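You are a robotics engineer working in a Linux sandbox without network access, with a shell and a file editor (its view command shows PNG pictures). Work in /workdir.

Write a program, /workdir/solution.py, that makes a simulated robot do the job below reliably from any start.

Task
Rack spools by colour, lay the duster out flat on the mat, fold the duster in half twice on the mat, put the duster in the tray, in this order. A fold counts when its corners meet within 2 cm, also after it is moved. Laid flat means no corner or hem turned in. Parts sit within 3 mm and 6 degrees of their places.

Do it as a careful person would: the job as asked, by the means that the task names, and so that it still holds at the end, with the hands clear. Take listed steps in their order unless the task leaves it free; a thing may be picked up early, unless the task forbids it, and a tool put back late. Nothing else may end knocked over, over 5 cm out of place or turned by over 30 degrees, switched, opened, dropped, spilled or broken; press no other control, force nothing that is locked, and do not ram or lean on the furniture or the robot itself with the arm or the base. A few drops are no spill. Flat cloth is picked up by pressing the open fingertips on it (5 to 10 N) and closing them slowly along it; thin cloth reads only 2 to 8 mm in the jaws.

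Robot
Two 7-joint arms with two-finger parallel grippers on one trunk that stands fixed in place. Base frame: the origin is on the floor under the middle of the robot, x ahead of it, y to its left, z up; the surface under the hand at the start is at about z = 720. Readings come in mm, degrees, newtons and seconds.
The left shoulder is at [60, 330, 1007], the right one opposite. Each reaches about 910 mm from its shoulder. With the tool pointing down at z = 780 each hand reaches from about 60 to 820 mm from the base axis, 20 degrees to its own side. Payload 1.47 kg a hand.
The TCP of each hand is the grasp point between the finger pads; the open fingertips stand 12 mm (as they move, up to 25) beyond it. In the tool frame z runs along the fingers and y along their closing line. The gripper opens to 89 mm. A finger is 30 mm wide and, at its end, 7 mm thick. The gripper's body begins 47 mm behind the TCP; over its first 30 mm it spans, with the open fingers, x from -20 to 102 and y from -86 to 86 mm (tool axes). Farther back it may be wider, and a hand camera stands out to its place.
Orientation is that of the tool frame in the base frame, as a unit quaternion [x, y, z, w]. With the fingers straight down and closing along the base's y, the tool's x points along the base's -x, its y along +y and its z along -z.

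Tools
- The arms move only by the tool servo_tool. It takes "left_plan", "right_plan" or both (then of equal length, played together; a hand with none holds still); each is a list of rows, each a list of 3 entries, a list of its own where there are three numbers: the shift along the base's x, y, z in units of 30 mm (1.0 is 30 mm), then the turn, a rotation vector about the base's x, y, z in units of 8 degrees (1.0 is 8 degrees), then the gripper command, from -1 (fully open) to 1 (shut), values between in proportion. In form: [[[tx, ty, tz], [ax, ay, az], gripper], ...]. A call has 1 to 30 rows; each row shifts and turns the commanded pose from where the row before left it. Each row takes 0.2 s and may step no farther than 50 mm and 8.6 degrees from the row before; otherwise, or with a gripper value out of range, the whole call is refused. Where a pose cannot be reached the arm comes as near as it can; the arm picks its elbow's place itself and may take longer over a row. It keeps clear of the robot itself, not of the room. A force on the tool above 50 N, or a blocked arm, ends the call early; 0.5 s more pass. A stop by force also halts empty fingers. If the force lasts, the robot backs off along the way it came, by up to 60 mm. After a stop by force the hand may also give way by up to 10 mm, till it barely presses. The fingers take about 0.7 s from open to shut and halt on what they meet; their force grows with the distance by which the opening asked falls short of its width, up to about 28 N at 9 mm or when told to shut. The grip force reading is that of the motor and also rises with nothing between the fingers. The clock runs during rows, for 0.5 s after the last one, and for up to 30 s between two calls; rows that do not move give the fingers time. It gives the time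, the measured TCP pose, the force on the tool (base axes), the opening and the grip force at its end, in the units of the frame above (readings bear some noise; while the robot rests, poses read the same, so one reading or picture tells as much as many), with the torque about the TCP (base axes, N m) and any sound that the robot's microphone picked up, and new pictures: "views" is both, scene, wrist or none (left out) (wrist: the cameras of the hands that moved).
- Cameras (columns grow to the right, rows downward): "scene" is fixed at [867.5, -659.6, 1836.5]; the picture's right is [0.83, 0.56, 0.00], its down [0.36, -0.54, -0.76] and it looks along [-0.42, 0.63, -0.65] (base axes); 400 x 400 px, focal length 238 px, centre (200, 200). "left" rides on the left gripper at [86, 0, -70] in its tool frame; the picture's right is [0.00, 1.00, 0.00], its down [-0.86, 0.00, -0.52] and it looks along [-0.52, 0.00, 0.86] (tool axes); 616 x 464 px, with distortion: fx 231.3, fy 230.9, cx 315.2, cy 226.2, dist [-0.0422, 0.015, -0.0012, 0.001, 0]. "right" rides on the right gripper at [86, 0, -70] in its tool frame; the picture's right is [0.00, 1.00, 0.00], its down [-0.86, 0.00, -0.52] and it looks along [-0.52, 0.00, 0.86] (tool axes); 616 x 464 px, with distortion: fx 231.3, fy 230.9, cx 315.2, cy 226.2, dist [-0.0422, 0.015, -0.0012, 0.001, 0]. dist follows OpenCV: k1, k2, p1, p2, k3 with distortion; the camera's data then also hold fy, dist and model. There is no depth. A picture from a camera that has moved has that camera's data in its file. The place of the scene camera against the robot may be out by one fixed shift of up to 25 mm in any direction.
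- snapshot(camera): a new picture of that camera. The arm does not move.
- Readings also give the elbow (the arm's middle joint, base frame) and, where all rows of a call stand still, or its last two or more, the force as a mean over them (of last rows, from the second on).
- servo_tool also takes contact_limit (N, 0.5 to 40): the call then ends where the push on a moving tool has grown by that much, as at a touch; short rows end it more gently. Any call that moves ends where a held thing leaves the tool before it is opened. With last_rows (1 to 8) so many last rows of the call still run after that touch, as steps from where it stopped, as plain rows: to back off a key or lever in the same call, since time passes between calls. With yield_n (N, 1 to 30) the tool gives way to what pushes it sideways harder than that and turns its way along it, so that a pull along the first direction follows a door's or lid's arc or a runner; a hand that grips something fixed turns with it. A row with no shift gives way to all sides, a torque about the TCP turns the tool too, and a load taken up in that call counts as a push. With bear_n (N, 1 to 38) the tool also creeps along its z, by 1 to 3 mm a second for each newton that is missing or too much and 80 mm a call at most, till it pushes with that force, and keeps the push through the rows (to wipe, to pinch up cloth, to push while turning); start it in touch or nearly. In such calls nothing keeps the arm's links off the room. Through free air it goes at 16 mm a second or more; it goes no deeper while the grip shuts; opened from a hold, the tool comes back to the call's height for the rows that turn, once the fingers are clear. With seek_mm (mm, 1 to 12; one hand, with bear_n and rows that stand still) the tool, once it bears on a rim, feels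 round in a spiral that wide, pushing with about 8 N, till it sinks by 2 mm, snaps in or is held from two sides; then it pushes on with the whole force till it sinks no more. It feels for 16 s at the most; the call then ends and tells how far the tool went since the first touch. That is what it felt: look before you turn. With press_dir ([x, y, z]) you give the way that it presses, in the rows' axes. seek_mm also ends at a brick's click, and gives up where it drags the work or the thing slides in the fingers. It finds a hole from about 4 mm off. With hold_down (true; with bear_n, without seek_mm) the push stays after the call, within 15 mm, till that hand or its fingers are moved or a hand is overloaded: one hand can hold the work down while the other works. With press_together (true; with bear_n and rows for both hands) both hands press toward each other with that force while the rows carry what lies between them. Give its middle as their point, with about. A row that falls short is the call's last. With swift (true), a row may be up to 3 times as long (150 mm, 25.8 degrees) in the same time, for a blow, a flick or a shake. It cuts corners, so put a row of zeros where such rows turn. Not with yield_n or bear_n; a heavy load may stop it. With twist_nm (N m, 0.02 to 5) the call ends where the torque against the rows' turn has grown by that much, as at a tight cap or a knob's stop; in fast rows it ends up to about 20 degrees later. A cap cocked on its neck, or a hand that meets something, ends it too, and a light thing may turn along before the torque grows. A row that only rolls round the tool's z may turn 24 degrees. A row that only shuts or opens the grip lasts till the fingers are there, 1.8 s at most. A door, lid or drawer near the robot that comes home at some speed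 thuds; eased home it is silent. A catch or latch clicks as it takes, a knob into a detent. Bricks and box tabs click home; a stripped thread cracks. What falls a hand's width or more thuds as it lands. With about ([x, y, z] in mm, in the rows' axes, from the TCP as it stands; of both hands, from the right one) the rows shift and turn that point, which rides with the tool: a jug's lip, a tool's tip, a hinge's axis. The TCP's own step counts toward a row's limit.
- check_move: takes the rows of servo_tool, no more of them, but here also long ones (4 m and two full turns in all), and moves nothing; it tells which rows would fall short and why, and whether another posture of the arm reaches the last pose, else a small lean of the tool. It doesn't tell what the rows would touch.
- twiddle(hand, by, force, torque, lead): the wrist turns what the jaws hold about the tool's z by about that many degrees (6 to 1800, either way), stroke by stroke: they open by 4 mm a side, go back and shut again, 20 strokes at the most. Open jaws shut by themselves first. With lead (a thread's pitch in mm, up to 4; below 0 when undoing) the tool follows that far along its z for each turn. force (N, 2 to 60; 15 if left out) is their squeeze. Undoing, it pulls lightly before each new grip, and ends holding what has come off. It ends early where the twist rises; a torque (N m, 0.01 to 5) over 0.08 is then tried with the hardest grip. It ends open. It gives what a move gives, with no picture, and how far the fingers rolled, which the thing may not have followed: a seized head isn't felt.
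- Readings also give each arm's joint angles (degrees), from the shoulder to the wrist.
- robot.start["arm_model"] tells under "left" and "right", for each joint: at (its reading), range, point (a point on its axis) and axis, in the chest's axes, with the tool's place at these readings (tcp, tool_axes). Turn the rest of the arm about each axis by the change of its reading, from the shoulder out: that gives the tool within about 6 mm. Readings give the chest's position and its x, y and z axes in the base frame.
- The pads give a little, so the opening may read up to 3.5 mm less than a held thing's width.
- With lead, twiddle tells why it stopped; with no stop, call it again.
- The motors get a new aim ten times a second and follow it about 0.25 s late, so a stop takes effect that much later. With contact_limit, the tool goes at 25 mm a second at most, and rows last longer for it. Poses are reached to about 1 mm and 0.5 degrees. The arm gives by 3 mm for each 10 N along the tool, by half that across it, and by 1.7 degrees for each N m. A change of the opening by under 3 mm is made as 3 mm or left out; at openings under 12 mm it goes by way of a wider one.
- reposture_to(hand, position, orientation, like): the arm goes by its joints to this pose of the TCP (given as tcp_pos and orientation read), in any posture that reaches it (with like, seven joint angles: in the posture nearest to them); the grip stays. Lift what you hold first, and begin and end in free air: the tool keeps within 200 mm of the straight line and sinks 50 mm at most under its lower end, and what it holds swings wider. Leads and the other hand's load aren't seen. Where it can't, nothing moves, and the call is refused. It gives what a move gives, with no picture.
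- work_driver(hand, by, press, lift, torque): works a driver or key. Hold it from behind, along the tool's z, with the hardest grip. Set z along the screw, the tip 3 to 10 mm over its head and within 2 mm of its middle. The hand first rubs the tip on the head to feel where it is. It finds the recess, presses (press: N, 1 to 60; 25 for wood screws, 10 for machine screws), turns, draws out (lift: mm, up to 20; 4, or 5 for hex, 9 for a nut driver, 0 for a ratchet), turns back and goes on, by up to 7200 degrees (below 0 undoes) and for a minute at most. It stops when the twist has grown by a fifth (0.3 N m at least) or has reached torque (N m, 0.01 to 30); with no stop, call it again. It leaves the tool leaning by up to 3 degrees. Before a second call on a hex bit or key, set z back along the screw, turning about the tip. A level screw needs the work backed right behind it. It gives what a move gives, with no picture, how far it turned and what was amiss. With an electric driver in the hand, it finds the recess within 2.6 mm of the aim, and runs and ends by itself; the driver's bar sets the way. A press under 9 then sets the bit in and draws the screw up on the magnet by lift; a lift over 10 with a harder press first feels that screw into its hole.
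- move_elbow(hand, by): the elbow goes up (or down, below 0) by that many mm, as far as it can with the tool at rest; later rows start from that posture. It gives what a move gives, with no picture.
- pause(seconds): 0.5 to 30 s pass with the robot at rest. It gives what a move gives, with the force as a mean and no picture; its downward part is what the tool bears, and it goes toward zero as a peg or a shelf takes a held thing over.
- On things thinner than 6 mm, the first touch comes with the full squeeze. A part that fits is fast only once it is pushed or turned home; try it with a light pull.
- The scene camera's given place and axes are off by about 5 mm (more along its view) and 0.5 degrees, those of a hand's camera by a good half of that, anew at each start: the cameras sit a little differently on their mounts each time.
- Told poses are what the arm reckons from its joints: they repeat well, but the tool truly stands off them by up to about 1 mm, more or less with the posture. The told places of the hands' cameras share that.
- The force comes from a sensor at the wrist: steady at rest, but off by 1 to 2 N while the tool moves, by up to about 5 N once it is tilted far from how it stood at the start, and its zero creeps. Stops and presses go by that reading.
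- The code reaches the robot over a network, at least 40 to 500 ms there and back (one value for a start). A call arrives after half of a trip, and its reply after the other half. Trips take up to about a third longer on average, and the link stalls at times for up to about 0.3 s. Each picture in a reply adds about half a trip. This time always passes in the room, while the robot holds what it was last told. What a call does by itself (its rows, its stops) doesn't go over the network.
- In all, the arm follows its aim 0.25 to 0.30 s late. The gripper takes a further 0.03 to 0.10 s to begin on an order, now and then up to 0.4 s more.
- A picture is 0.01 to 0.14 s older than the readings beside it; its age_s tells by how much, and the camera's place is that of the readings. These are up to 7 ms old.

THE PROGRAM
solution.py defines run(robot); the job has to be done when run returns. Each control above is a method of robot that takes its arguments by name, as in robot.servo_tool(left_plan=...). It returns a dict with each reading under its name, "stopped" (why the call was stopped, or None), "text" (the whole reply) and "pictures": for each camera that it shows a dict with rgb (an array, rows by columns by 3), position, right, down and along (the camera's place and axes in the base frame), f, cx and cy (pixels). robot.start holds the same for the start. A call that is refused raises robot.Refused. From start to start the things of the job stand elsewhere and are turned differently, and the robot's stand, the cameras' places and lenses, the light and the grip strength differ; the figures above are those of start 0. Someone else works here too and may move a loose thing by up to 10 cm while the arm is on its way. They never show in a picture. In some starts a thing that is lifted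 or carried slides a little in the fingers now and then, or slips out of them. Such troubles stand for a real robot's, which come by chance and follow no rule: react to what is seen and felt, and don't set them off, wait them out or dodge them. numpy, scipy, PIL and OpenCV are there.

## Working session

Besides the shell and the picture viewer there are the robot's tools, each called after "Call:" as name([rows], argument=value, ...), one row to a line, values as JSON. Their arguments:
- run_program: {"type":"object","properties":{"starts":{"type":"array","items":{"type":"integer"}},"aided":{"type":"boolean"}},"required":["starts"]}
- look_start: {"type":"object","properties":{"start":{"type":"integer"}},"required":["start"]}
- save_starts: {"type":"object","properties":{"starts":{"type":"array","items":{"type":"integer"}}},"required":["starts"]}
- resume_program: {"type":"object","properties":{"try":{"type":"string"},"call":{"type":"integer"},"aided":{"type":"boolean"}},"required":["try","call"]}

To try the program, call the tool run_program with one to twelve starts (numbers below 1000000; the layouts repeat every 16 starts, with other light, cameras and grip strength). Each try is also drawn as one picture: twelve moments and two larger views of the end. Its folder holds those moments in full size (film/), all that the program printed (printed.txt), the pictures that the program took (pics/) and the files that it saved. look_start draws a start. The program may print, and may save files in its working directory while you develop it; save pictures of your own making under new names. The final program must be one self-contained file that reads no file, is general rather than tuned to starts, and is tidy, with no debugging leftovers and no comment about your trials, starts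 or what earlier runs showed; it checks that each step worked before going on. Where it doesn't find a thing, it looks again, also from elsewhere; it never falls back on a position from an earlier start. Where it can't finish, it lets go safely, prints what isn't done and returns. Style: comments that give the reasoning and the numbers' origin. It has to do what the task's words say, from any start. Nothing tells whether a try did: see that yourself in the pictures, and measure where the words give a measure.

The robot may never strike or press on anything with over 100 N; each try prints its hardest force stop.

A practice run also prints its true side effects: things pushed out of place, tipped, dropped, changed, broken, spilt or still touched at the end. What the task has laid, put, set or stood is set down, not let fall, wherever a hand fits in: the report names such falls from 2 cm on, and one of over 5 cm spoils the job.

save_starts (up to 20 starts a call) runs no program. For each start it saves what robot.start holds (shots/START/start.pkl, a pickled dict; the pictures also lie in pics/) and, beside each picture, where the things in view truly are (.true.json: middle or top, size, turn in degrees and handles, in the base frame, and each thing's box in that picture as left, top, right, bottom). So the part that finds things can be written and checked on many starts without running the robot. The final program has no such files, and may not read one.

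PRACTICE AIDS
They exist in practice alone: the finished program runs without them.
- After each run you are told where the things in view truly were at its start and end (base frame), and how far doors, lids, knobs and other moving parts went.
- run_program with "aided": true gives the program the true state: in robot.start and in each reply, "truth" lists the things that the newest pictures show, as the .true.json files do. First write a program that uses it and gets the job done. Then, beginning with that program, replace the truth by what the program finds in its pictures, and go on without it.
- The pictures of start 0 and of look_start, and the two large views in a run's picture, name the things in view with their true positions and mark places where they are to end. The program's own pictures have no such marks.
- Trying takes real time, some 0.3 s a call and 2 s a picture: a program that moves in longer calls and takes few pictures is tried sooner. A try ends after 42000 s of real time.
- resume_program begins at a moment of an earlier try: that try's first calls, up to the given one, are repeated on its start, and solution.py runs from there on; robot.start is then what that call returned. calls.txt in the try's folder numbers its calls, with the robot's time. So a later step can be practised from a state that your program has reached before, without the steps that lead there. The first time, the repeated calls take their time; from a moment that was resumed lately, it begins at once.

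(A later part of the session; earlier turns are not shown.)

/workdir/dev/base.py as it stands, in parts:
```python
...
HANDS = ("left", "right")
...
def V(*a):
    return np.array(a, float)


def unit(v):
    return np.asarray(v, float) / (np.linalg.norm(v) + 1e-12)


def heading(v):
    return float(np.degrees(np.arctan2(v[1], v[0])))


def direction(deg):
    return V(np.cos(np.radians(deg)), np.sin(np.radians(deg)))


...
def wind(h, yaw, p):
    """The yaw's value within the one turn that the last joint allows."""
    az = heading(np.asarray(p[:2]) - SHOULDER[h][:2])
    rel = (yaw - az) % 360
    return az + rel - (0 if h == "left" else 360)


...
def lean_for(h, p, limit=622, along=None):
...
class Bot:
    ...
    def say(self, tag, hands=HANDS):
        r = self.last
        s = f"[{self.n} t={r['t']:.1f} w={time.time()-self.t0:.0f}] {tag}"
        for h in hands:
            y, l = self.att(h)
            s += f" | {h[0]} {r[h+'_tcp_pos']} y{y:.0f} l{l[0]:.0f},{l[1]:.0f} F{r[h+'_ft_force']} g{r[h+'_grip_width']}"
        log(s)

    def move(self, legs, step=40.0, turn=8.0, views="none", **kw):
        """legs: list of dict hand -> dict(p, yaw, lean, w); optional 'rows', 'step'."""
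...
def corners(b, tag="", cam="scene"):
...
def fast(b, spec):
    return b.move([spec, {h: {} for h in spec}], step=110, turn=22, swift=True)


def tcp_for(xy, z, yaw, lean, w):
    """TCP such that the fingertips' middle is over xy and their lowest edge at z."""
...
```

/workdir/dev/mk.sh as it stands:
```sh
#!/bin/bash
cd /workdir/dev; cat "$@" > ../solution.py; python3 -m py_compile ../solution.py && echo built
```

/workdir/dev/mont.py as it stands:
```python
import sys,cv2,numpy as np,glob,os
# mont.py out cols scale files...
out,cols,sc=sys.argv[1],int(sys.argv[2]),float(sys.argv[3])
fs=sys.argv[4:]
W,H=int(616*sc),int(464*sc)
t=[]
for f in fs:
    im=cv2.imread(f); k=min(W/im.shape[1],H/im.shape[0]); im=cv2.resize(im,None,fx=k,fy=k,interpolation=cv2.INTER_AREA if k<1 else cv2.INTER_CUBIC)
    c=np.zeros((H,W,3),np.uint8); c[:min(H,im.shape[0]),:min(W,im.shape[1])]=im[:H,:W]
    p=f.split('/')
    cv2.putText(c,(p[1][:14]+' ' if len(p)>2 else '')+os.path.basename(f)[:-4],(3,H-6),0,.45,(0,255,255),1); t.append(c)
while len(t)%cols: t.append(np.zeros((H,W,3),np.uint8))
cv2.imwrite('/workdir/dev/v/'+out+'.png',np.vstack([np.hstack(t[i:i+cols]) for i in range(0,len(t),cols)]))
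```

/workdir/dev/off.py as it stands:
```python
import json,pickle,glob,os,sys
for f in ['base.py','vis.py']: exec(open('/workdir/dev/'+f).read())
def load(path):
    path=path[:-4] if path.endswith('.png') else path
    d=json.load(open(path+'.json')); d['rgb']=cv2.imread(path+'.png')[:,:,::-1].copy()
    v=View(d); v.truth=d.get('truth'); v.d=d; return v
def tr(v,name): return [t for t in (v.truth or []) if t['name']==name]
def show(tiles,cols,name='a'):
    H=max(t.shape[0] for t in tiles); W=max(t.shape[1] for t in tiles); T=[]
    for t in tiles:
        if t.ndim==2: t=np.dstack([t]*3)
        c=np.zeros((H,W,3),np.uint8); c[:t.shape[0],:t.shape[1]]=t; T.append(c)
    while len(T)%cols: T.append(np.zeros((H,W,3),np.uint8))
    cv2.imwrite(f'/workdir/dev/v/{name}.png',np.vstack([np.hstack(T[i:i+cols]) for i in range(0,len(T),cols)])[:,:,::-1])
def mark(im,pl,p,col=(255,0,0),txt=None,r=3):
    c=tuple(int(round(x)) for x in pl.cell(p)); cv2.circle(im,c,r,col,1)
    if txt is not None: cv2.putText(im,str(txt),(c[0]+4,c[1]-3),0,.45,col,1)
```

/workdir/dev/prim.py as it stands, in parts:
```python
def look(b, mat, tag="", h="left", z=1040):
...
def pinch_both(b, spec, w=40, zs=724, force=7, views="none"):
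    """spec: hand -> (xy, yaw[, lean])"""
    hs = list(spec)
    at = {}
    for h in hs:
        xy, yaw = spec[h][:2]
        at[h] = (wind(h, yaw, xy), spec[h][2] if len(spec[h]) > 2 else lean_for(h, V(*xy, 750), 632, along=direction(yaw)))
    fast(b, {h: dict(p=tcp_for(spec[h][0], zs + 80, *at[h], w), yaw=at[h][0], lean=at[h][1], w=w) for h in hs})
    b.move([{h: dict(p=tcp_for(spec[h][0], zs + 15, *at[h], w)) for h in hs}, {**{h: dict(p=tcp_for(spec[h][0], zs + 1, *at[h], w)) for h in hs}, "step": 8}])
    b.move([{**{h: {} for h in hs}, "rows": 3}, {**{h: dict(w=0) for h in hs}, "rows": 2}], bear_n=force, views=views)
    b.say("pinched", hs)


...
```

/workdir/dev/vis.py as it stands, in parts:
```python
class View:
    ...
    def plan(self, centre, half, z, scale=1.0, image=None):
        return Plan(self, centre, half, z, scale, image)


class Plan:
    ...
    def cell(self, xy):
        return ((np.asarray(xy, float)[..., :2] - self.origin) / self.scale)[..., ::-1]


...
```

```bash
cd /workdir; cut -c1-200 runs/018*/log.txt
```

```text
tare [ 0.1  0.5 -0.3] [-0.08  0.03  0.  ]
-1.5 meas -0.89 z 745.3 F [ 0.1 -1.   6.3] Troll 0.130 Tpitch -0.040
-1 meas -1.22 z 745.1 F [ 0.8 -1.1  7.4] Troll 0.240 Tpitch -0.030
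-0.5 meas -0.81 z 745.3 F [ 0.4 -2.   6.4] Troll 0.020 Tpitch 0.050
0 meas -0.08 z 745.2 F [-1.1 -1.7  7.5] Troll -0.100 Tpitch 0.020
0.5 meas 0.32 z 745.3 F [-1.2 -1.6  7.2] Troll -0.130 Tpitch 0.000
1 meas 0.81 z 745.4 F [-1.  -1.7  7.7] Troll -0.290 Tpitch 0.000
1.5 meas 1.38 z 745.6 F [-1.2 -1.4  7.4] Troll -0.290 Tpitch 0.000
0 meas 0.24 z 745.3 F [-0.8 -1.8  6.8] Troll -0.120 Tpitch 0.030
tare [-0.1  0.1 -0.2] [-0.01 -0.02  0.01]
-1.5 meas -0.80 z 744.0 F [-1.3  0.8  5.7] Troll 0.170 Tpitch 0.110
-1 meas -1.03 z 744.1 F [-1.1  0.7  5.3] Troll 0.170 Tpitch 0.090
-0.5 meas -0.80 z 743.9 F [-2.2  0.7  7.7] Troll -0.010 Tpitch -0.000
0 meas -0.23 z 744.1 F [-1.4  0.   6.1] Troll -0.090 Tpitch 0.030
0.5 meas 0.46 z 744.1 F [-1.8 -0.6  6.6] Troll -0.140 Tpitch -0.000
1 meas 0.80 z 744.2 F [-1.9 -2.   8. ] Troll -0.230 Tpitch 0.120
1.5 meas 1.49 z 744.8 F [-1.5 -0.5  5.9] Troll -0.250 Tpitch 0.040
0 meas 0.34 z 744.1 F [-2.2 -0.6  6.6] Troll -0.070 Tpitch -0.070
```

```bash
cd /workdir; python3 - <<'EOF'
s=open('dev/prim.py').read()
s=s.replace("""    b.move([{**{h: {} for h in hs}, "rows": 3}, {**{h: dict(w=0) for h in hs}, "rows": 2}], bear_n=force, views=views)""",
"""    b.move([{**{h: {} for h in hs}, "rows": 3}, {**{h: dict(w=0, d=V(*direction(at[h][0]), 0) * 1.5) for h in hs}, "rows": int(w / 5)}, {h: {} for h in hs}], bear_n=force, views=views)""")
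open('dev/prim.py','w').write(s)
EOF
cat > dev/e14.py <<'EOF'


def run(robot):
    b = Bot(robot)
    mat = V(600, 25, 723)
    L, R = HANDS
    c = corners(b, "start", "left")[:, :2]
    u = unit(c[0] - c[1] + c[3] - c[2]); v = V(-u[1], u[0])
    w = 60; s0 = w / 2 + 3
    src = {L: c[1] + u * s0 - v * 16, R: c[2] + u * s0 + v * 16}
    back = -u * 110
    dst = {L: c[0] - u * s0 - v * 16 + back, R: c[3] - u * s0 + v * 16 + back}
    yaw = {L: heading(v), R: heading(-v)}
    pinch_both(b, {h: (src[h], yaw[h]) for h in HANDS}, w=w, views="wrist")
    b.move([{h: dict(d=V(0, 0, 15)) for h in HANDS}, {h: dict(d=V(*back, 0)) for h in HANDS}], step=20, views="wrist"); b.say("dragged")
    corners(b, "dragged", None)
    src = {h: src[h] + back for h in HANDS}
    def leg(a):
        s = (1 - np.cos(np.radians(a))) / 2
        return {h: dict(p=tcp_for(src[h] + (dst[h] - src[h]) * s, 738 + 85 * np.sin(np.radians(a)), yaw[h], (0, 0), 0)) for h in HANDS}
    b.move([leg(a) for a in range(20, 91, 14)], step=20, views="wrist"); b.say("top")
    b.move([leg(a) for a in range(105, 181, 15)], step=20, views="wrist"); b.say("down")
    corners(b, "down", None)
    b.move([{h: dict(w=30) for h in HANDS}, {h: {} for h in HANDS}], views="wrist"); b.say("open")
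    corners(b, "open", None)
    b.move([{h: dict(d=V(*(u * 60), 0)) for h in HANDS}], step=10, views="wrist"); b.say("swept")
    look(b, mat, "fold1")
EOF
dev/mk.sh base.py vis.py prim.py e14.py
```

```text
built
```

Call:
resume_program(try="015_start0", call=96, aided=true)

```text
start 0: the program ran to its end; ended at 226 s after 12 calls; force stops 0; side effects: none; picture: runs/019_start0/film.png
truly, at the start (base frame, mm): spool middle [555.0, -374.0, 746.0], turned -101.0 degrees; spool middle [434.0, -334.0, 746.0], turned -98.0 degrees; spool middle [573.0, -455.0, 746.0], turned 7.0 degrees; spool middle [548.0, -297.0, 746.0], turned 128.0 degrees; spool middle [487.0, -427.0, 746.0], turned 179.0 degrees; spool middle [679.0, -333.0, 746.0], turned 95.0 degrees; duster middle [516.0, 349.0, 737.0], its own corners [[547.0, 467.0, 721.0], [516.0, 372.0, 720.0], [438.0, 277.0, 721.0], [550.0, 338.0, 721.0]], 26% lying open; mat top [600.0, 25.0, 723.0], turned -90.0 degrees; duster tray top [730.0, 350.0, 724.0], turned -90.0 degrees; spool rack middle [605.0, -205.0, 749.0], turned -90.0 degrees
truly, at the end (base frame, mm): spool middle [555.0, -374.0, 746.0], turned -101.0 degrees; spool middle [434.0, -334.0, 746.0], turned -98.0 degrees; spool middle [573.0, -455.0, 746.0], turned 7.0 degrees; spool middle [548.0, -297.0, 746.0], turned 128.0 degrees; spool middle [487.0, -427.0, 746.0], turned 179.0 degrees; spool middle [679.0, -333.0, 746.0], turned 95.0 degrees; duster middle [602.0, 49.0, 725.0], its own corners [[635.0, 186.0, 724.0], [633.0, 185.0, 735.0], [648.0, -82.0, 729.0], [639.0, -90.0, 724.0]], 51% lying open; mat top [600.0, 25.0, 723.0], turned -90.0 degrees; duster tray top [730.0, 350.0, 724.0], turned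 -90.0 degrees; spool rack middle [605.0, -205.0, 749.0], turned -90.0 degrees; blue shorts middle [604.0, -748.0, 740.0], its own corners (two of the hem, then the upper outer ends) [[666.0, -824.0, 751.0], [566.0, -755.0, 721.0], [669.0, -736.0, 722.0], [642.0, -843.0, 730.0]], the middle of its top edge [714.0, -804.0, 723.0], 25% lying open
```

```bash
cd /workdir; cut -c1-200 runs/019*/log.txt; python3 dev/mont.py a 4 0.62 $(ls runs/019*/p[0-9]*_left.png | tail -8)
```

```text
   C start [[766, 194, 724], [470, 181, 729], [477, -95, 724], [772, -82, 724]] top 730.0 open 1.0
[4 t=208.9 w=37] pinched | l [506.6, 165.6, 749.1] y92 l0,-0 F[1.9, -0.7, 7.0] g4.9 | r [513.5, -78.7, 749.6] y-87 l0,0 F[2.4, 1.1, 8.3] g6.3
[5 t=211.2 w=48] dragged | l [393.9, 162.4, 758.9] y92 l-0,-0 F[0.6, -0.7, 0.0] g2.1 | r [400.7, -85.1, 759.4] y-87 l-0,0 F[0.1, 0.5, -0.2] g2.1
   C dragged [[635, 187, 724], [381, 174, 721], [390, -95, 721], [642, -90, 724]] top 752.0 open 0.87
[6 t=214.6 w=60] top | l [509.5, 167.2, 848.5] y92 l-0,-0 F[0.2, -0.3, -0.2] g2.1 | r [513.6, -77.2, 848.4] y-87 l-0,0 F[-0.1, 0.6, -0.5] g2.1
[7 t=217.9 w=75] down | l [623.8, 170.9, 764.2] y92 l-0,-0 F[0.2, -0.1, -0.1] g2.1 | r [629.1, -72.2, 764.0] y-88 l-0,0 F[0.0, 0.4, -0.2] g2.1
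   C down [[635, 186, 724], [609, 183, 728], [617, -82, 726], [639, -90, 724]] top 759.0 open 0.39
[8 t=219.7 w=81] open | l [623.3, 170.8, 764.0] y92 l-0,-0 F[0.0, -0.2, -0.2] g30.1 | r [628.8, -72.2, 763.8] y-88 l-0,0 F[0.0, 0.3, -0.2] g30.1
   C open [[635, 186, 724], [604, 180, 727], [614, -82, 726], [639, -90, 724]] top 760.0 open 0.39
[9 t=221.8 w=87] swept | l [683.4, 173.6, 764.5] y92 l-0,-0 F[0.4, -0.4, -0.2] g30.1 | r [688.7, -69.7, 763.5] y-88 l-0,0 F[-0.2, 0.7, -0.2] g30.1
   C fold1 [[635, 186, 724], [633, 185, 735], [648, -82, 729], [639, -90, 724]] top 739.0 open 0.51
```

View /workdir/dev/v/a.png

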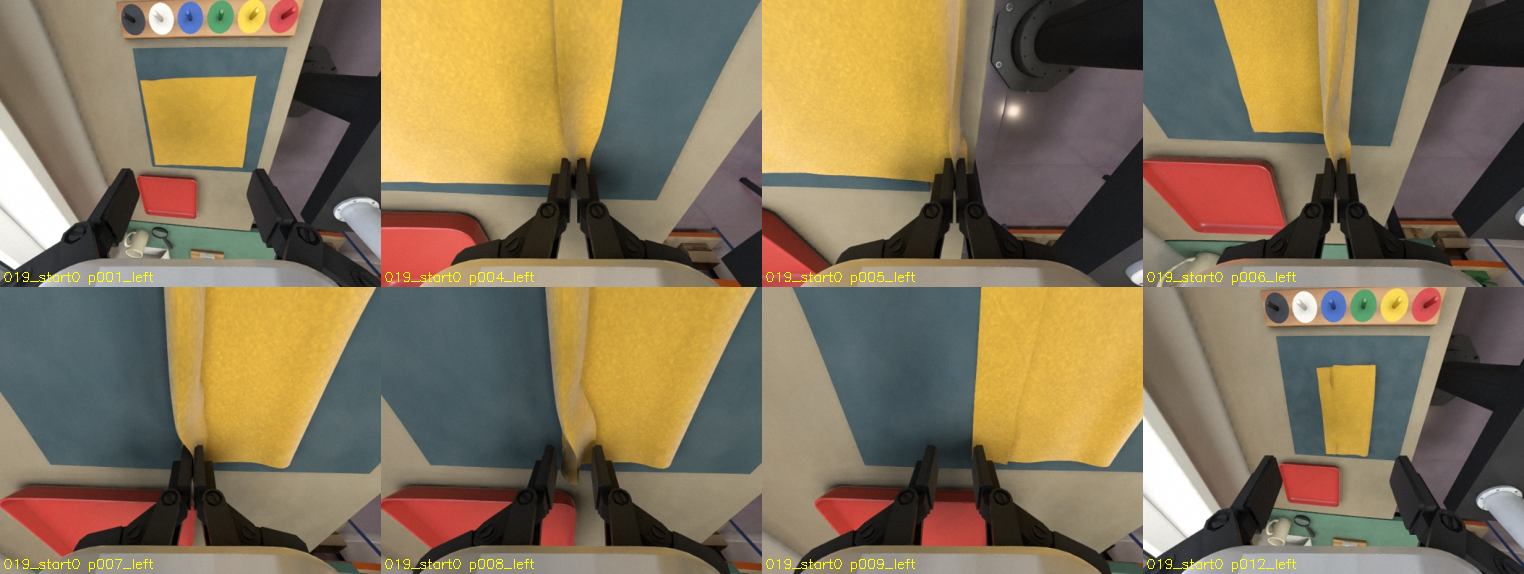

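```bash
cd /workdir
cat > dev/e14.py <<'EOF'


def run(robot):
    b = Bot(robot)
    mat = V(600, 25, 723)
    L, R = HANDS
    c = corners(b, "start", "left")[:, :2]
    u = unit(c[0] - c[1] + c[3] - c[2]); v = V(-u[1], u[0])
    w = 60
    src = {L: (c[1] + c[0]) / 2 - v * 16, R: (c[2] + c[3]) / 2 + v * 16}
    yaw = {L: heading(v), R: heading(-v)}
    pinch_both(b, {h: (src[h], yaw[h]) for h in HANDS}, w=w, views="wrist")
    def at(dx, z, lean):
        return {h: dict(p=tcp_for(src[h] + u * dx, z, yaw[h], u * lean, 0), lean=u * lean) for h in HANDS}
    b.move([at(0, 724 + 135, 0)], step=20, views="wrist"); b.say("top")
    corners(b, "top", None)
    b.move([at(-125 * np.sin(a) - 10 * a, 730 + 125 * np.cos(a), 45 * a / (np.pi / 2)) for a in np.radians(np.arange(15, 91, 15))], step=20, views="wrist"); b.say("down")
    corners(b, "down", None)
    b.move([{h: dict(w=30) for h in HANDS}, {h: {} for h in HANDS}], views="wrist"); b.say("open")
    corners(b, "open", None)
    b.move([{h: dict(d=V(*(-u * 50), 10)) for h in HANDS}], step=10, views="wrist"); b.say("swept")
    look(b, mat, "fold1")
EOF
dev/mk.sh base.py vis.py prim.py e14.py
```

```text
built
```

Call:
resume_program(try="015_start0", call=96, aided=true)

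```text
start 0: the program ran to its end; ended at 224 s after 11 calls; force stops 0; side effects: none; picture: runs/020_start0/film.png
truly, at the start (base frame, mm): spool middle [555.0, -374.0, 746.0], turned -101.0 degrees; spool middle [434.0, -334.0, 746.0], turned -98.0 degrees; spool middle [573.0, -455.0, 746.0], turned 7.0 degrees; spool middle [548.0, -297.0, 746.0], turned 128.0 degrees; spool middle [487.0, -427.0, 746.0], turned 179.0 degrees; spool middle [679.0, -333.0, 746.0], turned 95.0 degrees; duster middle [516.0, 349.0, 737.0], its own corners [[547.0, 467.0, 721.0], [516.0, 372.0, 720.0], [438.0, 277.0, 721.0], [550.0, 338.0, 721.0]], 26% lying open; mat top [600.0, 25.0, 723.0], turned -90.0 degrees; duster tray top [730.0, 350.0, 724.0], turned -90.0 degrees; spool rack middle [605.0, -205.0, 749.0], turned -90.0 degrees
truly, at the end (base frame, mm): spool middle [555.0, -374.0, 746.0], turned -101.0 degrees; spool middle [434.0, -334.0, 746.0], turned -98.0 degrees; spool middle [573.0, -455.0, 746.0], turned 7.0 degrees; spool middle [548.0, -297.0, 746.0], turned 128.0 degrees; spool middle [487.0, -427.0, 746.0], turned 179.0 degrees; spool middle [679.0, -333.0, 746.0], turned 95.0 degrees; duster middle [562.0, 90.0, 733.0], its own corners [[561.0, 220.0, 730.0], [586.0, 185.0, 733.0], [492.0, -47.0, 724.0], [720.0, 48.0, 724.0]], 53% lying open; mat top [600.0, 25.0, 723.0], turned -90.0 degrees; duster tray top [730.0, 350.0, 724.0], turned -90.0 degrees; spool rack middle [605.0, -205.0, 749.0], turned -90.0 degrees; blue shorts middle [604.0, -748.0, 740.0], its own corners (two of the hem, then the upper outer ends) [[666.0, -824.0, 751.0], [566.0, -755.0, 721.0], [669.0, -736.0, 722.0], [642.0, -843.0, 730.0]],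 the middle of its top edge [714.0, -804.0, 723.0], 25% lying open
```

```bash
cd /workdir; cut -c1-200 runs/020*/log.txt; python3 dev/mont.py a 3 0.62 $(ls runs/020*/p[0-9]*_left.png | tail -6)
```

```text
   C start [[766, 194, 724], [470, 181, 729], [477, -95, 724], [772, -82, 724]] top 730.0 open 1.0
[4 t=210.2 w=42] pinched | l [620.1, 171.8, 749.0] y92 l0,-0 F[-0.6, -0.5, 7.1] g2.1 | r [625.4, -72.6, 749.1] y-87 l0,0 F[0.0, 0.5, 6.5] g0.0
   ! 5 stopped in row 3 (right hand): the held thing left the tool; the commanded pose is now the measured one
[5 t=211.7 w=48] top | l [617.5, 173.0, 793.2] y92 l-0,-0 F[0.0, -0.3, 0.0] g2.1 | r [623.7, -74.3, 792.5] y-87 l-0,0 F[0.3, 0.1, 0.0] g0.0
   C top [[732, 208, 724], [505, 191, 731], [489, -83, 724], [765, -69, 724]] top 784.0 open 0.88
[6 t=215.7 w=64] down | l [459.9, 164.6, 753.3] y92 l45,2 F[1.9, -2.2, -1.3] g2.1 | r [464.9, -79.0, 753.2] y-87 l45,2 F[0.6, 0.4, 0.0] g0.0
   C down [[562, 220, 729], [585, 185, 733], [492, -47, 724], [720, 48, 724]] top 765.0 open 0.53
[7 t=217.4 w=70] open | l [460.2, 164.6, 753.7] y92 l45,2 F[3.4, -2.0, 0.5] g30.1 | r [465.5, -80.0, 754.5] y-87 l45,2 F[0.3, 0.0, 2.9] g29.7
   C open [[561, 220, 730], [586, 185, 733], [492, -47, 724], [720, 48, 724]] top 765.0 open 0.53
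[8 t=219.5 w=75] swept | l [409.8, 162.3, 763.4] y92 l45,2 F[1.9, -2.3, -1.2] g30.1 | r [415.1, -81.7, 764.1] y-87 l45,2 F[0.2, 0.0, 0.1] g30.1
   C fold1 [[561, 220, 730], [586, 185, 733], [492, -47, 724], [720, 48, 724]] top 765.0 open 0.53
```

View /workdir/dev/v/a.png

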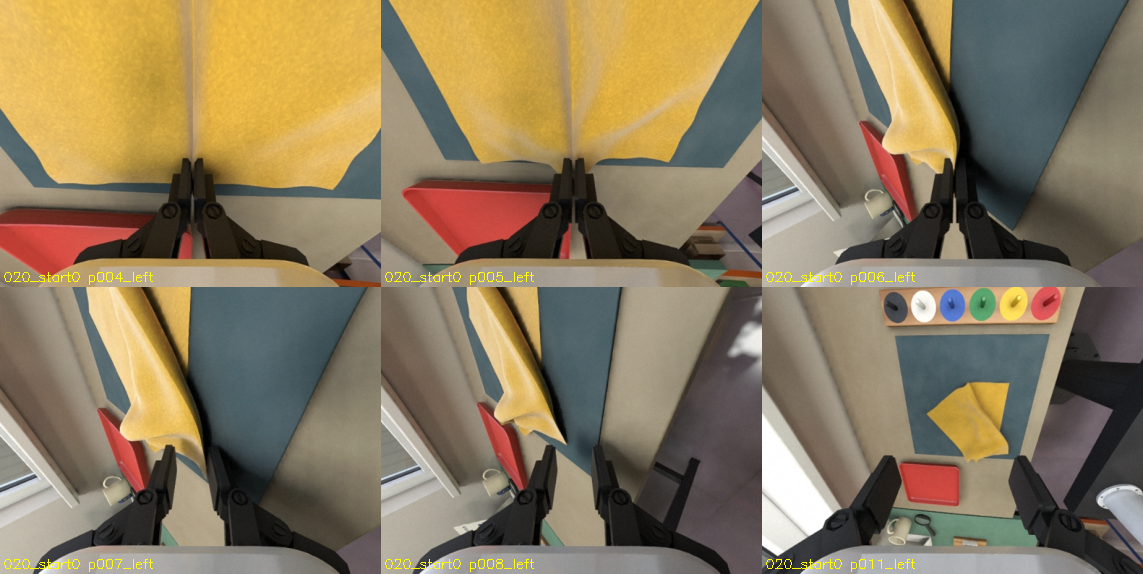

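```bash
cd /workdir; python3 - <<'EOF'
exec(open('/workdir/dev/off.py').read())
T=[]
for f,c,hf in [('runs/019_start0/p012_left',(600,50),170),('runs/017_start0/p041_left',(607,52),170),('runs/019_start0/p009_left',(620,120),85)]:
    v=load(f); pl=v.plan(c,hf,725,hf/260); im=pl.rgb.copy()
    g=cv2.cvtColor(im,cv2.COLOR_RGB2GRAY).astype(np.float32); d=g-cv2.GaussianBlur(g,(0,0),8)
    im=np.clip(im+2.5*d[...,None],0,255).astype(np.uint8)
    for x in range(400,800,50): cv2.line(im,(0,int(pl.cell((x,0))[1])),(10,int(pl.cell((x,0))[1])),(255,0,0),1)
    for i,cc in enumerate(tr(v,'duster')[0]['own_corners']): mark(im,pl,cc,txt=i)
    T.append(im)
show(T,3)
EOF
```

```text
(no output)
```

View /workdir/dev/v/a.png

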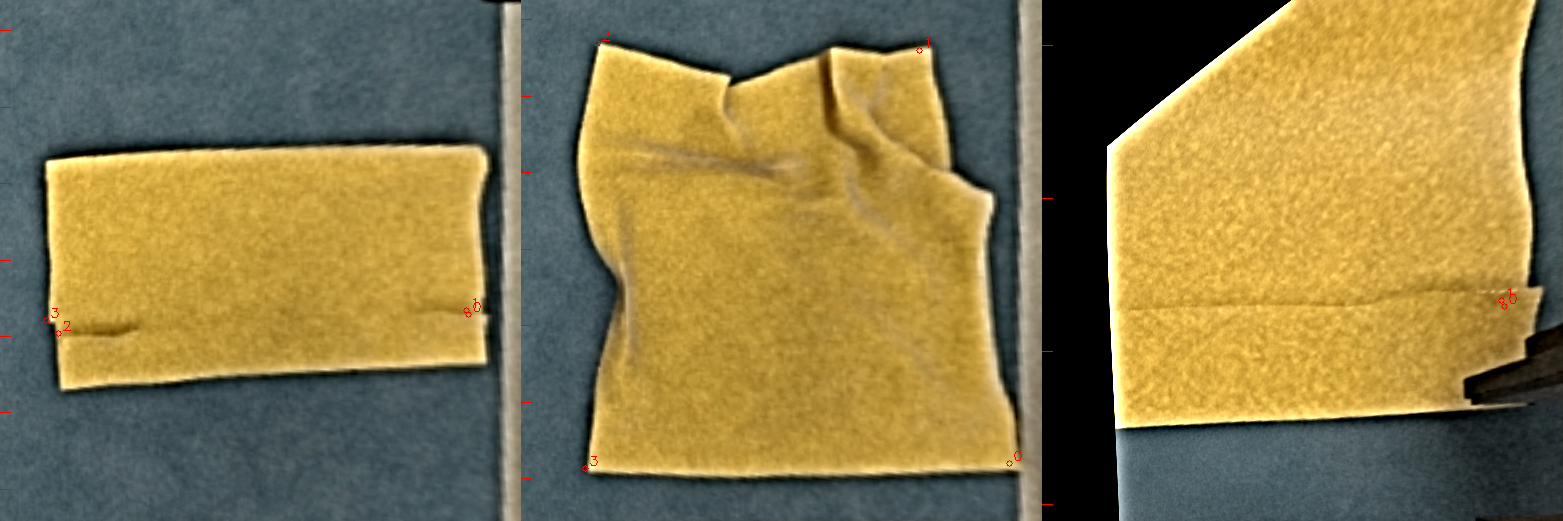

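```bash
cd /workdir
cat >> dev/prim.py <<'EOF'


def grab(b, h, xy, yaw, w=60, zs=724, force=7, lean=None, views="none", approach=True, tries=4):
    yw = wind(h, yaw, xy)
    ln = lean_for(h, V(*xy, 750), 632, along=direction(yaw)) if lean is None else lean
    if approach:
        fast(b, {h: dict(p=tcp_for(xy, zs + 70, yw, ln, w), yaw=yw, lean=ln, w=w)})
    for k in range(tries):
        legs = [] if k == 0 else [{h: dict(d=V(0, 0, 15))}, {h: dict(w=w)}]
        b.move(legs + [{h: dict(p=tcp_for(xy, zs + 12, yw, ln, w), yaw=yw, lean=ln, w=w)}, {h: dict(p=tcp_for(xy, zs + 1, yw, ln, w)), "step": 8}])
        b.move([{h: {}, "rows": 3}, {h: dict(w=0, d=V(*direction(yaw), 0) * 1.5), "rows": int(w / 6)}, {h: {}}], bear_n=force, views=views)
        b.say(f"grab w{w} F{force}", [h])
        if b.last[h + "_grip_width"] > 1.55:
            return True
        w = min(w + 9, 88)
    return False
EOF
python3 - <<'EOF'
s=open('/workdir/dev/e14.py').read()
s=s.replace("""    pinch_both(b, {h: (src[h], yaw[h]) for h in HANDS}, w=w, views="wrist")""","""    fast(b, {h: dict(p=V(*src[h], 830), yaw=wind(h, yaw[h], src[h]), w=w, lean=(0, 0)) for h in HANDS})
    for h in HANDS:
        grab(b, h, src[h], yaw[h], w, approach=False)""").replace("730 + 125","733 + 122")
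open('/workdir/dev/e14.py','w').write(s)
EOF
dev/mk.sh base.py vis.py prim.py e14.py
```

```text
built
```

Call:
resume_program(try="015_start0", call=96, aided=true)

```text
start 0: the program ran to its end; ended at 224 s after 13 calls; force stops 0; side effects: none; picture: runs/021_start0/film.png
truly, at the start (base frame, mm): spool middle [555.0, -374.0, 746.0], turned -101.0 degrees; spool middle [434.0, -334.0, 746.0], turned -98.0 degrees; spool middle [573.0, -455.0, 746.0], turned 7.0 degrees; spool middle [548.0, -297.0, 746.0], turned 128.0 degrees; spool middle [487.0, -427.0, 746.0], turned 179.0 degrees; spool middle [679.0, -333.0, 746.0], turned 95.0 degrees; duster middle [516.0, 349.0, 737.0], its own corners [[547.0, 467.0, 721.0], [516.0, 372.0, 720.0], [438.0, 277.0, 721.0], [550.0, 338.0, 721.0]], 26% lying open; mat top [600.0, 25.0, 723.0], turned -90.0 degrees; duster tray top [730.0, 350.0, 724.0], turned -90.0 degrees; spool rack middle [605.0, -205.0, 749.0], turned -90.0 degrees
truly, at the end (base frame, mm): spool middle [555.0, -374.0, 746.0], turned -101.0 degrees; spool middle [434.0, -334.0, 746.0], turned -98.0 degrees; spool middle [573.0, -455.0, 746.0], turned 7.0 degrees; spool middle [548.0, -297.0, 746.0], turned 128.0 degrees; spool middle [487.0, -427.0, 746.0], turned 179.0 degrees; spool middle [679.0, -333.0, 746.0], turned 95.0 degrees; duster middle [528.0, 44.0, 724.0], its own corners [[594.0, 185.0, 728.0], [591.0, 184.0, 724.0], [602.0, -90.0, 724.0], [602.0, -91.0, 725.0]], 52% lying open; mat top [600.0, 25.0, 723.0], turned -90.0 degrees; duster tray top [730.0, 350.0, 724.0], turned -90.0 degrees; spool rack middle [605.0, -205.0, 749.0], turned -90.0 degrees; blue shorts middle [604.0, -748.0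, 740.0], its own corners (two of the hem, then the upper outer ends) [[666.0, -824.0, 751.0], [566.0, -755.0, 721.0], [669.0, -736.0, 722.0], [642.0, -843.0, 730.0]], the middle of its top edge [714.0, -804.0, 723.0], 25% lying open
```

```bash
cd /workdir; cut -c1-200 runs/021*/log.txt; python3 dev/mont.py a 3 0.62 $(ls runs/021*/p[0-9]*_left.png | tail -6)
```

```text
   C start [[766, 194, 724], [470, 181, 729], [477, -95, 724], [772, -82, 724]] top 730.0 open 1.0
[4 t=204.8 w=19] grab w60 F7 | l [620.9, 170.7, 749.1] y92 l0,-0 F[-0.5, -0.5, 7.1] g2.1
[6 t=210.4 w=42] grab w60 F7 | r [626.4, -72.5, 749.5] y-88 l0,0 F[0.4, 1.0, 7.0] g2.1
[7 t=212.7 w=53] top | l [616.2, 172.7, 880.0] y92 l-0,0 F[0.0, -1.5, -0.1] g2.1 | r [621.9, -73.4, 880.4] y-88 l-1,0 F[0.2, 1.3, -0.4] g2.1
   C top [[626, 188, 725], [611, 187, 727], [616, -88, 724], [617, -87, 726]] top 870.0 open 0.07
[8 t=216.1 w=70] down | l [460.3, 164.7, 756.9] y92 l45,2 F[1.7, -2.0, 0.6] g2.1 | r [464.9, -79.8, 756.2] y-87 l45,2 F[0.1, 0.4, 0.5] g2.1
   C down [[594, 185, 728], [591, 184, 724], [602, -90, 724], [602, -91, 725]] top 751.0 open 0.47
[9 t=217.8 w=79] open | l [460.1, 164.5, 755.7] y92 l45,2 F[2.0, -2.2, -1.3] g30.1 | r [465.0, -80.3, 755.8] y-87 l45,2 F[1.4, -0.1, 1.3] g30.1
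   C open [[594, 185, 728], [591, 184, 724], [602, -90, 724], [602, -91, 725]] top 744.0 open 0.51
[10 t=219.9 w=85] swept | l [411.2, 162.5, 766.4] y92 l45,2 F[1.8, -2.3, -1.2] g30.1 | r [414.9, -82.5, 765.8] y-87 l45,2 F[0.3, 0.4, -0.1] g30.1
   C fold1 [[594, 185, 728], [591, 184, 724], [602, -90, 724], [602, -91, 725]] top 730.0 open 0.52
```

View /workdir/dev/v/a.png

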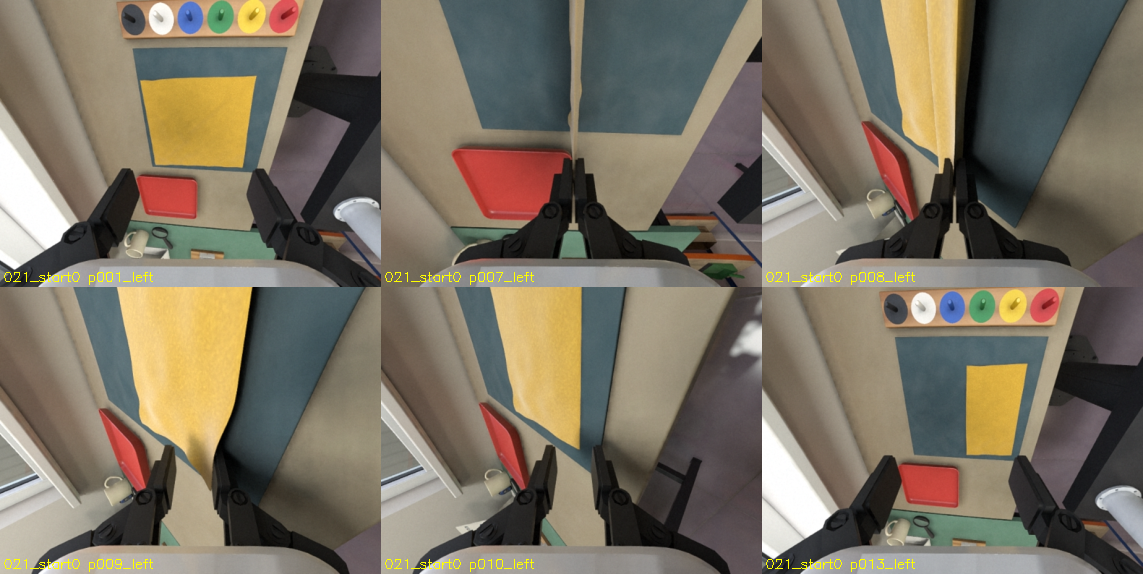

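```bash
cd /workdir
cat > dev/e15.py <<'EOF'


def run(robot):
    b = Bot(robot)
    mat = V(600, 25, 723)
    L, R = HANDS
    c = corners(b, "start", "left")[:, :2]
    a, e = (c[0] + c[1]) / 2, (c[2] + c[3]) / 2
    v = unit(a - e); u = V(v[1], -v[0])
    hem = (a + e) / 2; crease = hem - u * 148
    fast(b, {L: dict(p=V(*(hem + u * 60), 830), yaw=heading(u) + 180, w=89, lean=(0, 0))})
    grab(b, R, crease + u * 12, heading(u), 70, zs=725, lean=u * 20, views="both")
    for k in range(3):
        b.move({R: dict(d=V(0, 0, 35))}, step=15); b.say("up", [R])
        corners(b, "up", L)
EOF
dev/mk.sh base.py vis.py prim.py e15.py
```

```text
built
```

Call:
resume_program(try="021_start0", call=109, aided=true)

```text
start 0: the program ran to its end; ended at 241 s after 11 calls; force stops 0; side effects: duster is still touched; picture: runs/022_start0/film.png
truly, at the start (base frame, mm): spool middle [555.0, -374.0, 746.0], turned -101.0 degrees; spool middle [434.0, -334.0, 746.0], turned -98.0 degrees; spool middle [573.0, -455.0, 746.0], turned 7.0 degrees; spool middle [548.0, -297.0, 746.0], turned 128.0 degrees; spool middle [487.0, -427.0, 746.0], turned 179.0 degrees; spool middle [679.0, -333.0, 746.0], turned 95.0 degrees; duster middle [516.0, 349.0, 737.0], its own corners [[547.0, 467.0, 721.0], [516.0, 372.0, 720.0], [438.0, 277.0, 721.0], [550.0, 338.0, 721.0]], 26% lying open; mat top [600.0, 25.0, 723.0], turned -90.0 degrees; duster tray top [730.0, 350.0, 724.0], turned -90.0 degrees; spool rack middle [605.0, -205.0, 749.0], turned -90.0 degrees
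truly, at the end (base frame, mm): spool middle [555.0, -374.0, 746.0], turned -101.0 degrees; spool middle [434.0, -334.0, 746.0], turned -98.0 degrees; spool middle [573.0, -455.0, 746.0], turned 7.0 degrees; spool middle [548.0, -297.0, 746.0], turned 128.0 degrees; spool middle [487.0, -427.0, 746.0], turned 179.0 degrees; spool middle [679.0, -333.0, 746.0], turned 95.0 degrees; duster middle [513.0, 42.0, 767.0], its own corners [[560.0, 129.0, 724.0], [561.0, 128.0, 724.0], [571.0, -46.0, 724.0], [569.0, -43.0, 725.0]], 27% lying open; mat top [600.0, 25.0, 723.0], turned -90.0 degrees; duster tray top [730.0, 350.0, 724.0], turned -90.0 degrees; spool rack middle [605.0, -205.0, 749.0], turned -90.0 degrees; tray middle [730.0, 350.0, 731.0], turned -90.0 degrees
```

```bash
cd /workdir; cut -c1-200 runs/022*/log.txt; python3 dev/mont.py a 2 0.8 $(ls runs/022*/p[0-9]*_left.png | tail -3) $(ls runs/022*/p[0-9]*_right.png | tail -1)
```

```text
   C start [[594, 185, 728], [591, 184, 724], [602, -90, 724], [602, -91, 725]] top 730.0 open 0.52
[5 t=236.1 w=22] grab w70 F7 | r [457.2, 41.9, 751.8] y2 l20,1 F[-0.3, -2.9, 6.9] g2.4
[6 t=237.6 w=27] up | r [456.2, 42.2, 783.5] y2 l20,1 F[0.1, 0.3, -0.4] g2.4
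   C up [[579, 177, 729], [580, 177, 724], [589, -85, 724], [586, -83, 725]] top 772.0 open 0.45
[8 t=239.2 w=32] up | r [456.3, 41.9, 818.9] y2 l20,1 F[0.1, 0.5, -0.2] g2.4
   C up [[570, 158, 729], [571, 157, 724], [582, -69, 724], [580, -67, 725]] top 807.0 open 0.38
[10 t=240.9 w=38] up | r [456.5, 42.1, 853.8] y2 l20,1 F[0.4, 0.5, -0.3] g2.4
   C up [[560, 129, 724], [561, 128, 724], [571, -46, 724], [569, -43, 725]] top 842.0 open 0.27
```

View /workdir/dev/v/a.png

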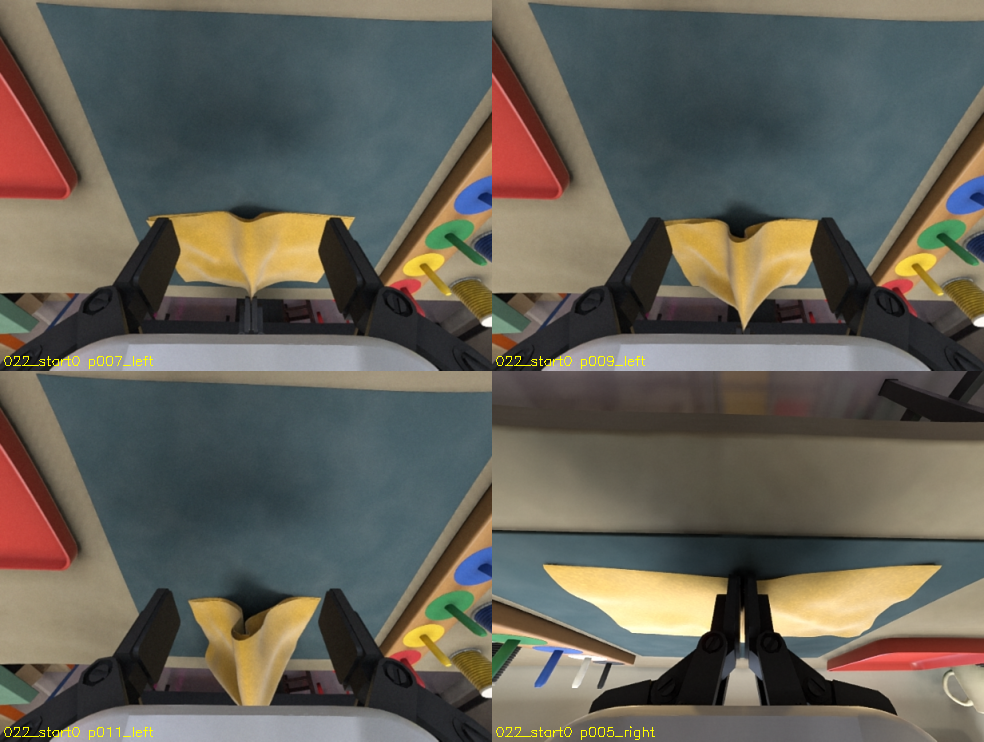

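```bash
cd /workdir; cat > dev/e15.py <<'EOF'


def run(robot):
    b = Bot(robot)
    mat = V(600, 25, 723)
    L, R = HANDS
    c = corners(b, "start", "left")[:, :2]
    a, e = (c[0] + c[1]) / 2, (c[2] + c[3]) / 2
    v = unit(a - e); u = V(v[1], -v[0])
    hem = (a + e) / 2; crease = hem - u * 148
    yaw = {R: heading(u), L: heading(u) + 180}
    apart = {R: u * 20, L: -u * 12}
    fast(b, {L: dict(p=V(*(hem + u * 30), 850), yaw=yaw[L], w=80, lean=apart[L])})
    grab(b, R, crease + u * 14, yaw[R], 70, zs=725, lean=apart[R])
    b.move({R: dict(d=V(0, 0, 65))}, step=15); b.say("up", [R])
    corners(b, "up", L)
    far = hem - u * 38
    b.move([{L: dict(p=tcp_for(far, 790, yaw[L], apart[L], 80))}, {L: dict(p=tcp_for(far, 735, yaw[L], apart[L], 80)), "step": 15}], views="wrist"); b.say("astride")
    b.move([{L: dict(w=0, p=tcp_for(far, 731, yaw[L], apart[L], 0)), "rows": 10}, {L: {}}], views="wrist"); b.say("shut")
    src = {R: crease + u * 14, L: crease + u * 130}
    def at(dy, z, lean):
        return {h: dict(p=tcp_for(src[h] + v * dy, z, yaw[h], apart[h] - v * lean, 0), lean=apart[h] - v * lean) for h in HANDS}
    b.move([at(-40, 724 + 130, 0)], step=20, views="wrist"); b.say("top")
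    corners(b, "top", None)
    b.move([at(-40 + 115 * np.sin(a) + 10 * a, 735 + 115 * np.cos(a), 40 * a / (np.pi / 2)) for a in np.radians(np.arange(15, 91, 15))], step=20, views="wrist"); b.say("down")
    corners(b, "down", None)
    b.move([{h: dict(w=30) for h in HANDS}, {h: {} for h in HANDS}]); b.say("open")
    b.move([{h: dict(d=V(*(v * 55), 10)) for h in HANDS}], step=10); b.say("swept")
    b.move({h: dict(d=V(0, 0, 100)) for h in HANDS})
    fast(b, {R: dict(p=V(450, -300, 950), lean=(0, 0))})
    look(b, mat, "fold2")
EOF
dev/mk.sh base.py vis.py prim.py e15.py
```

```text
built
```

Call:
resume_program(try="021_start0", call=109, aided=true)

```text
start 0: the program ran to its end; ended at 306 s after 17 calls; force stops 0; side effects: none; picture: runs/023_start0/film.png
truly, at the start (base frame, mm): spool middle [555.0, -374.0, 746.0], turned -101.0 degrees; spool middle [434.0, -334.0, 746.0], turned -98.0 degrees; spool middle [573.0, -455.0, 746.0], turned 7.0 degrees; spool middle [548.0, -297.0, 746.0], turned 128.0 degrees; spool middle [487.0, -427.0, 746.0], turned 179.0 degrees; spool middle [679.0, -333.0, 746.0], turned 95.0 degrees; duster middle [516.0, 349.0, 737.0], its own corners [[547.0, 467.0, 721.0], [516.0, 372.0, 720.0], [438.0, 277.0, 721.0], [550.0, 338.0, 721.0]], 26% lying open; mat top [600.0, 25.0, 723.0], turned -90.0 degrees; duster tray top [730.0, 350.0, 724.0], turned -90.0 degrees; spool rack middle [605.0, -205.0, 749.0], turned -90.0 degrees
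truly, at the end (base frame, mm): spool middle [555.0, -374.0, 746.0], turned -101.0 degrees; spool middle [434.0, -334.0, 746.0], turned -98.0 degrees; spool middle [573.0, -455.0, 746.0], turned 7.0 degrees; spool middle [548.0, -297.0, 746.0], turned 128.0 degrees; spool middle [487.0, -427.0, 746.0], turned 179.0 degrees; spool middle [679.0, -333.0, 746.0], turned 95.0 degrees; duster middle [540.0, 127.0, 737.0], its own corners [[606.0, 152.0, 724.0], [610.0, 100.0, 724.0], [615.0, 69.0, 735.0], [572.0, 57.0, 724.0]], 20% lying open; mat top [600.0, 25.0, 723.0], turned -90.0 degrees; duster tray top [730.0, 350.0, 724.0], turned -90.0 degrees; spool rack middle [605.0, -205.0, 749.0], turned -90.0 degrees; blue shorts middle [604.0, -748.0, 740.0], its own corners (two of the hem, then the upper outer ends) [[666.0, -824.0, 751.0], [566.0, -755.0, 721.0], [669.0, -736.0, 722.0], [642.0, -843.0, 730.0]], the middle of its top edge [714.0, -804.0, 723.0], 25% lying open
```

```bash
cd /workdir; cut -c1-200 runs/023*/log.txt; python3 dev/mont.py a 3 0.7 $(ls runs/023*/p[0-9]*_left.png | tail -6) 
```

```text
   C start [[594, 185, 728], [591, 184, 724], [602, -90, 724], [602, -91, 725]] top 730.0 open 0.52
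[5 t=239.1 w=32] grab w70 F7 | r [459.7, 44.7, 751.7] y2 l20,1 F[-0.4, 1.6, 5.9] g2.4
[6 t=241.0 w=38] up | r [458.3, 41.1, 812.3] y2 l20,1 F[0.3, 0.2, -0.3] g2.4
   C up [[559, 170, 732], [561, 173, 724], [583, -81, 724], [582, -71, 725]] top 811.0 open 0.4
[8 t=243.2 w=46] astride | l [562.6, 45.8, 753.6] y182 l-12,-1 F[-0.3, -0.1, 0.5] g80.1 | r [458.5, 41.3, 812.3] y2 l20,1 F[0.1, 0.4, -0.1] g2.4
[9 t=289.6 w=229] shut | l [564.4, 45.9, 759.2] y182 l-12,-1 F[-0.1, 0.3, 0.1] g3.1 | r [458.5, 41.3, 812.3] y2 l20,1 F[0.0, 0.5, -0.1] g2.4
[10 t=291.9 w=241] top | l [583.7, 6.1, 881.3] y182 l-12,-0 F[-5.7, 0.3, -0.7] g3.1 | r [458.1, 2.1, 884.8] y2 l20,1 F[5.4, 0.4, 0.8] g2.4
   C top [[603, -15, 782], [601, -25, 759], [613, -35, 763], [589, -33, 781]] top 900.0 open 0.1
[11 t=295.4 w=261] down | l [579.9, 151.9, 762.9] y182 l-11,-40 F[-5.9, -0.7, -0.2] g3.1 | r [452.8, 149.6, 763.3] y2 l22,-40 F[6.8, 1.4, 0.9] g2.4
   C down [[605, 155, 724], [610, 100, 724], [611, 64, 726], [576, 63, 724]] top 778.0 open 0.19
[12 t=297.9 w=274] open | l [579.5, 151.1, 763.3] y182 l-11,-40 F[0.8, 0.3, 0.3] g30.1 | r [453.8, 149.9, 764.7] y2 l22,-40 F[0.5, 0.6, 0.1] g30.4
   ! 13 right hand out of reach, approached as far as the arm can: row 2 (row 2: the arm is stretched; short by 5.0 mm and 0.0 degrees)
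[13 t=299.0 w=277] swept | l [582.2, 173.2, 766.6] y182 l-10,-41 F[0.6, 0.3, 0.0] g30.1 | r [448.7, 163.2, 764.1] y2 l21,-40 F[0.7, 0.2, 0.3] g30.4
   C fold2 [[606, 152, 724], [610, 100, 724], [615, 69, 735], [572, 57, 724]] top 767.0 open 0.2
```

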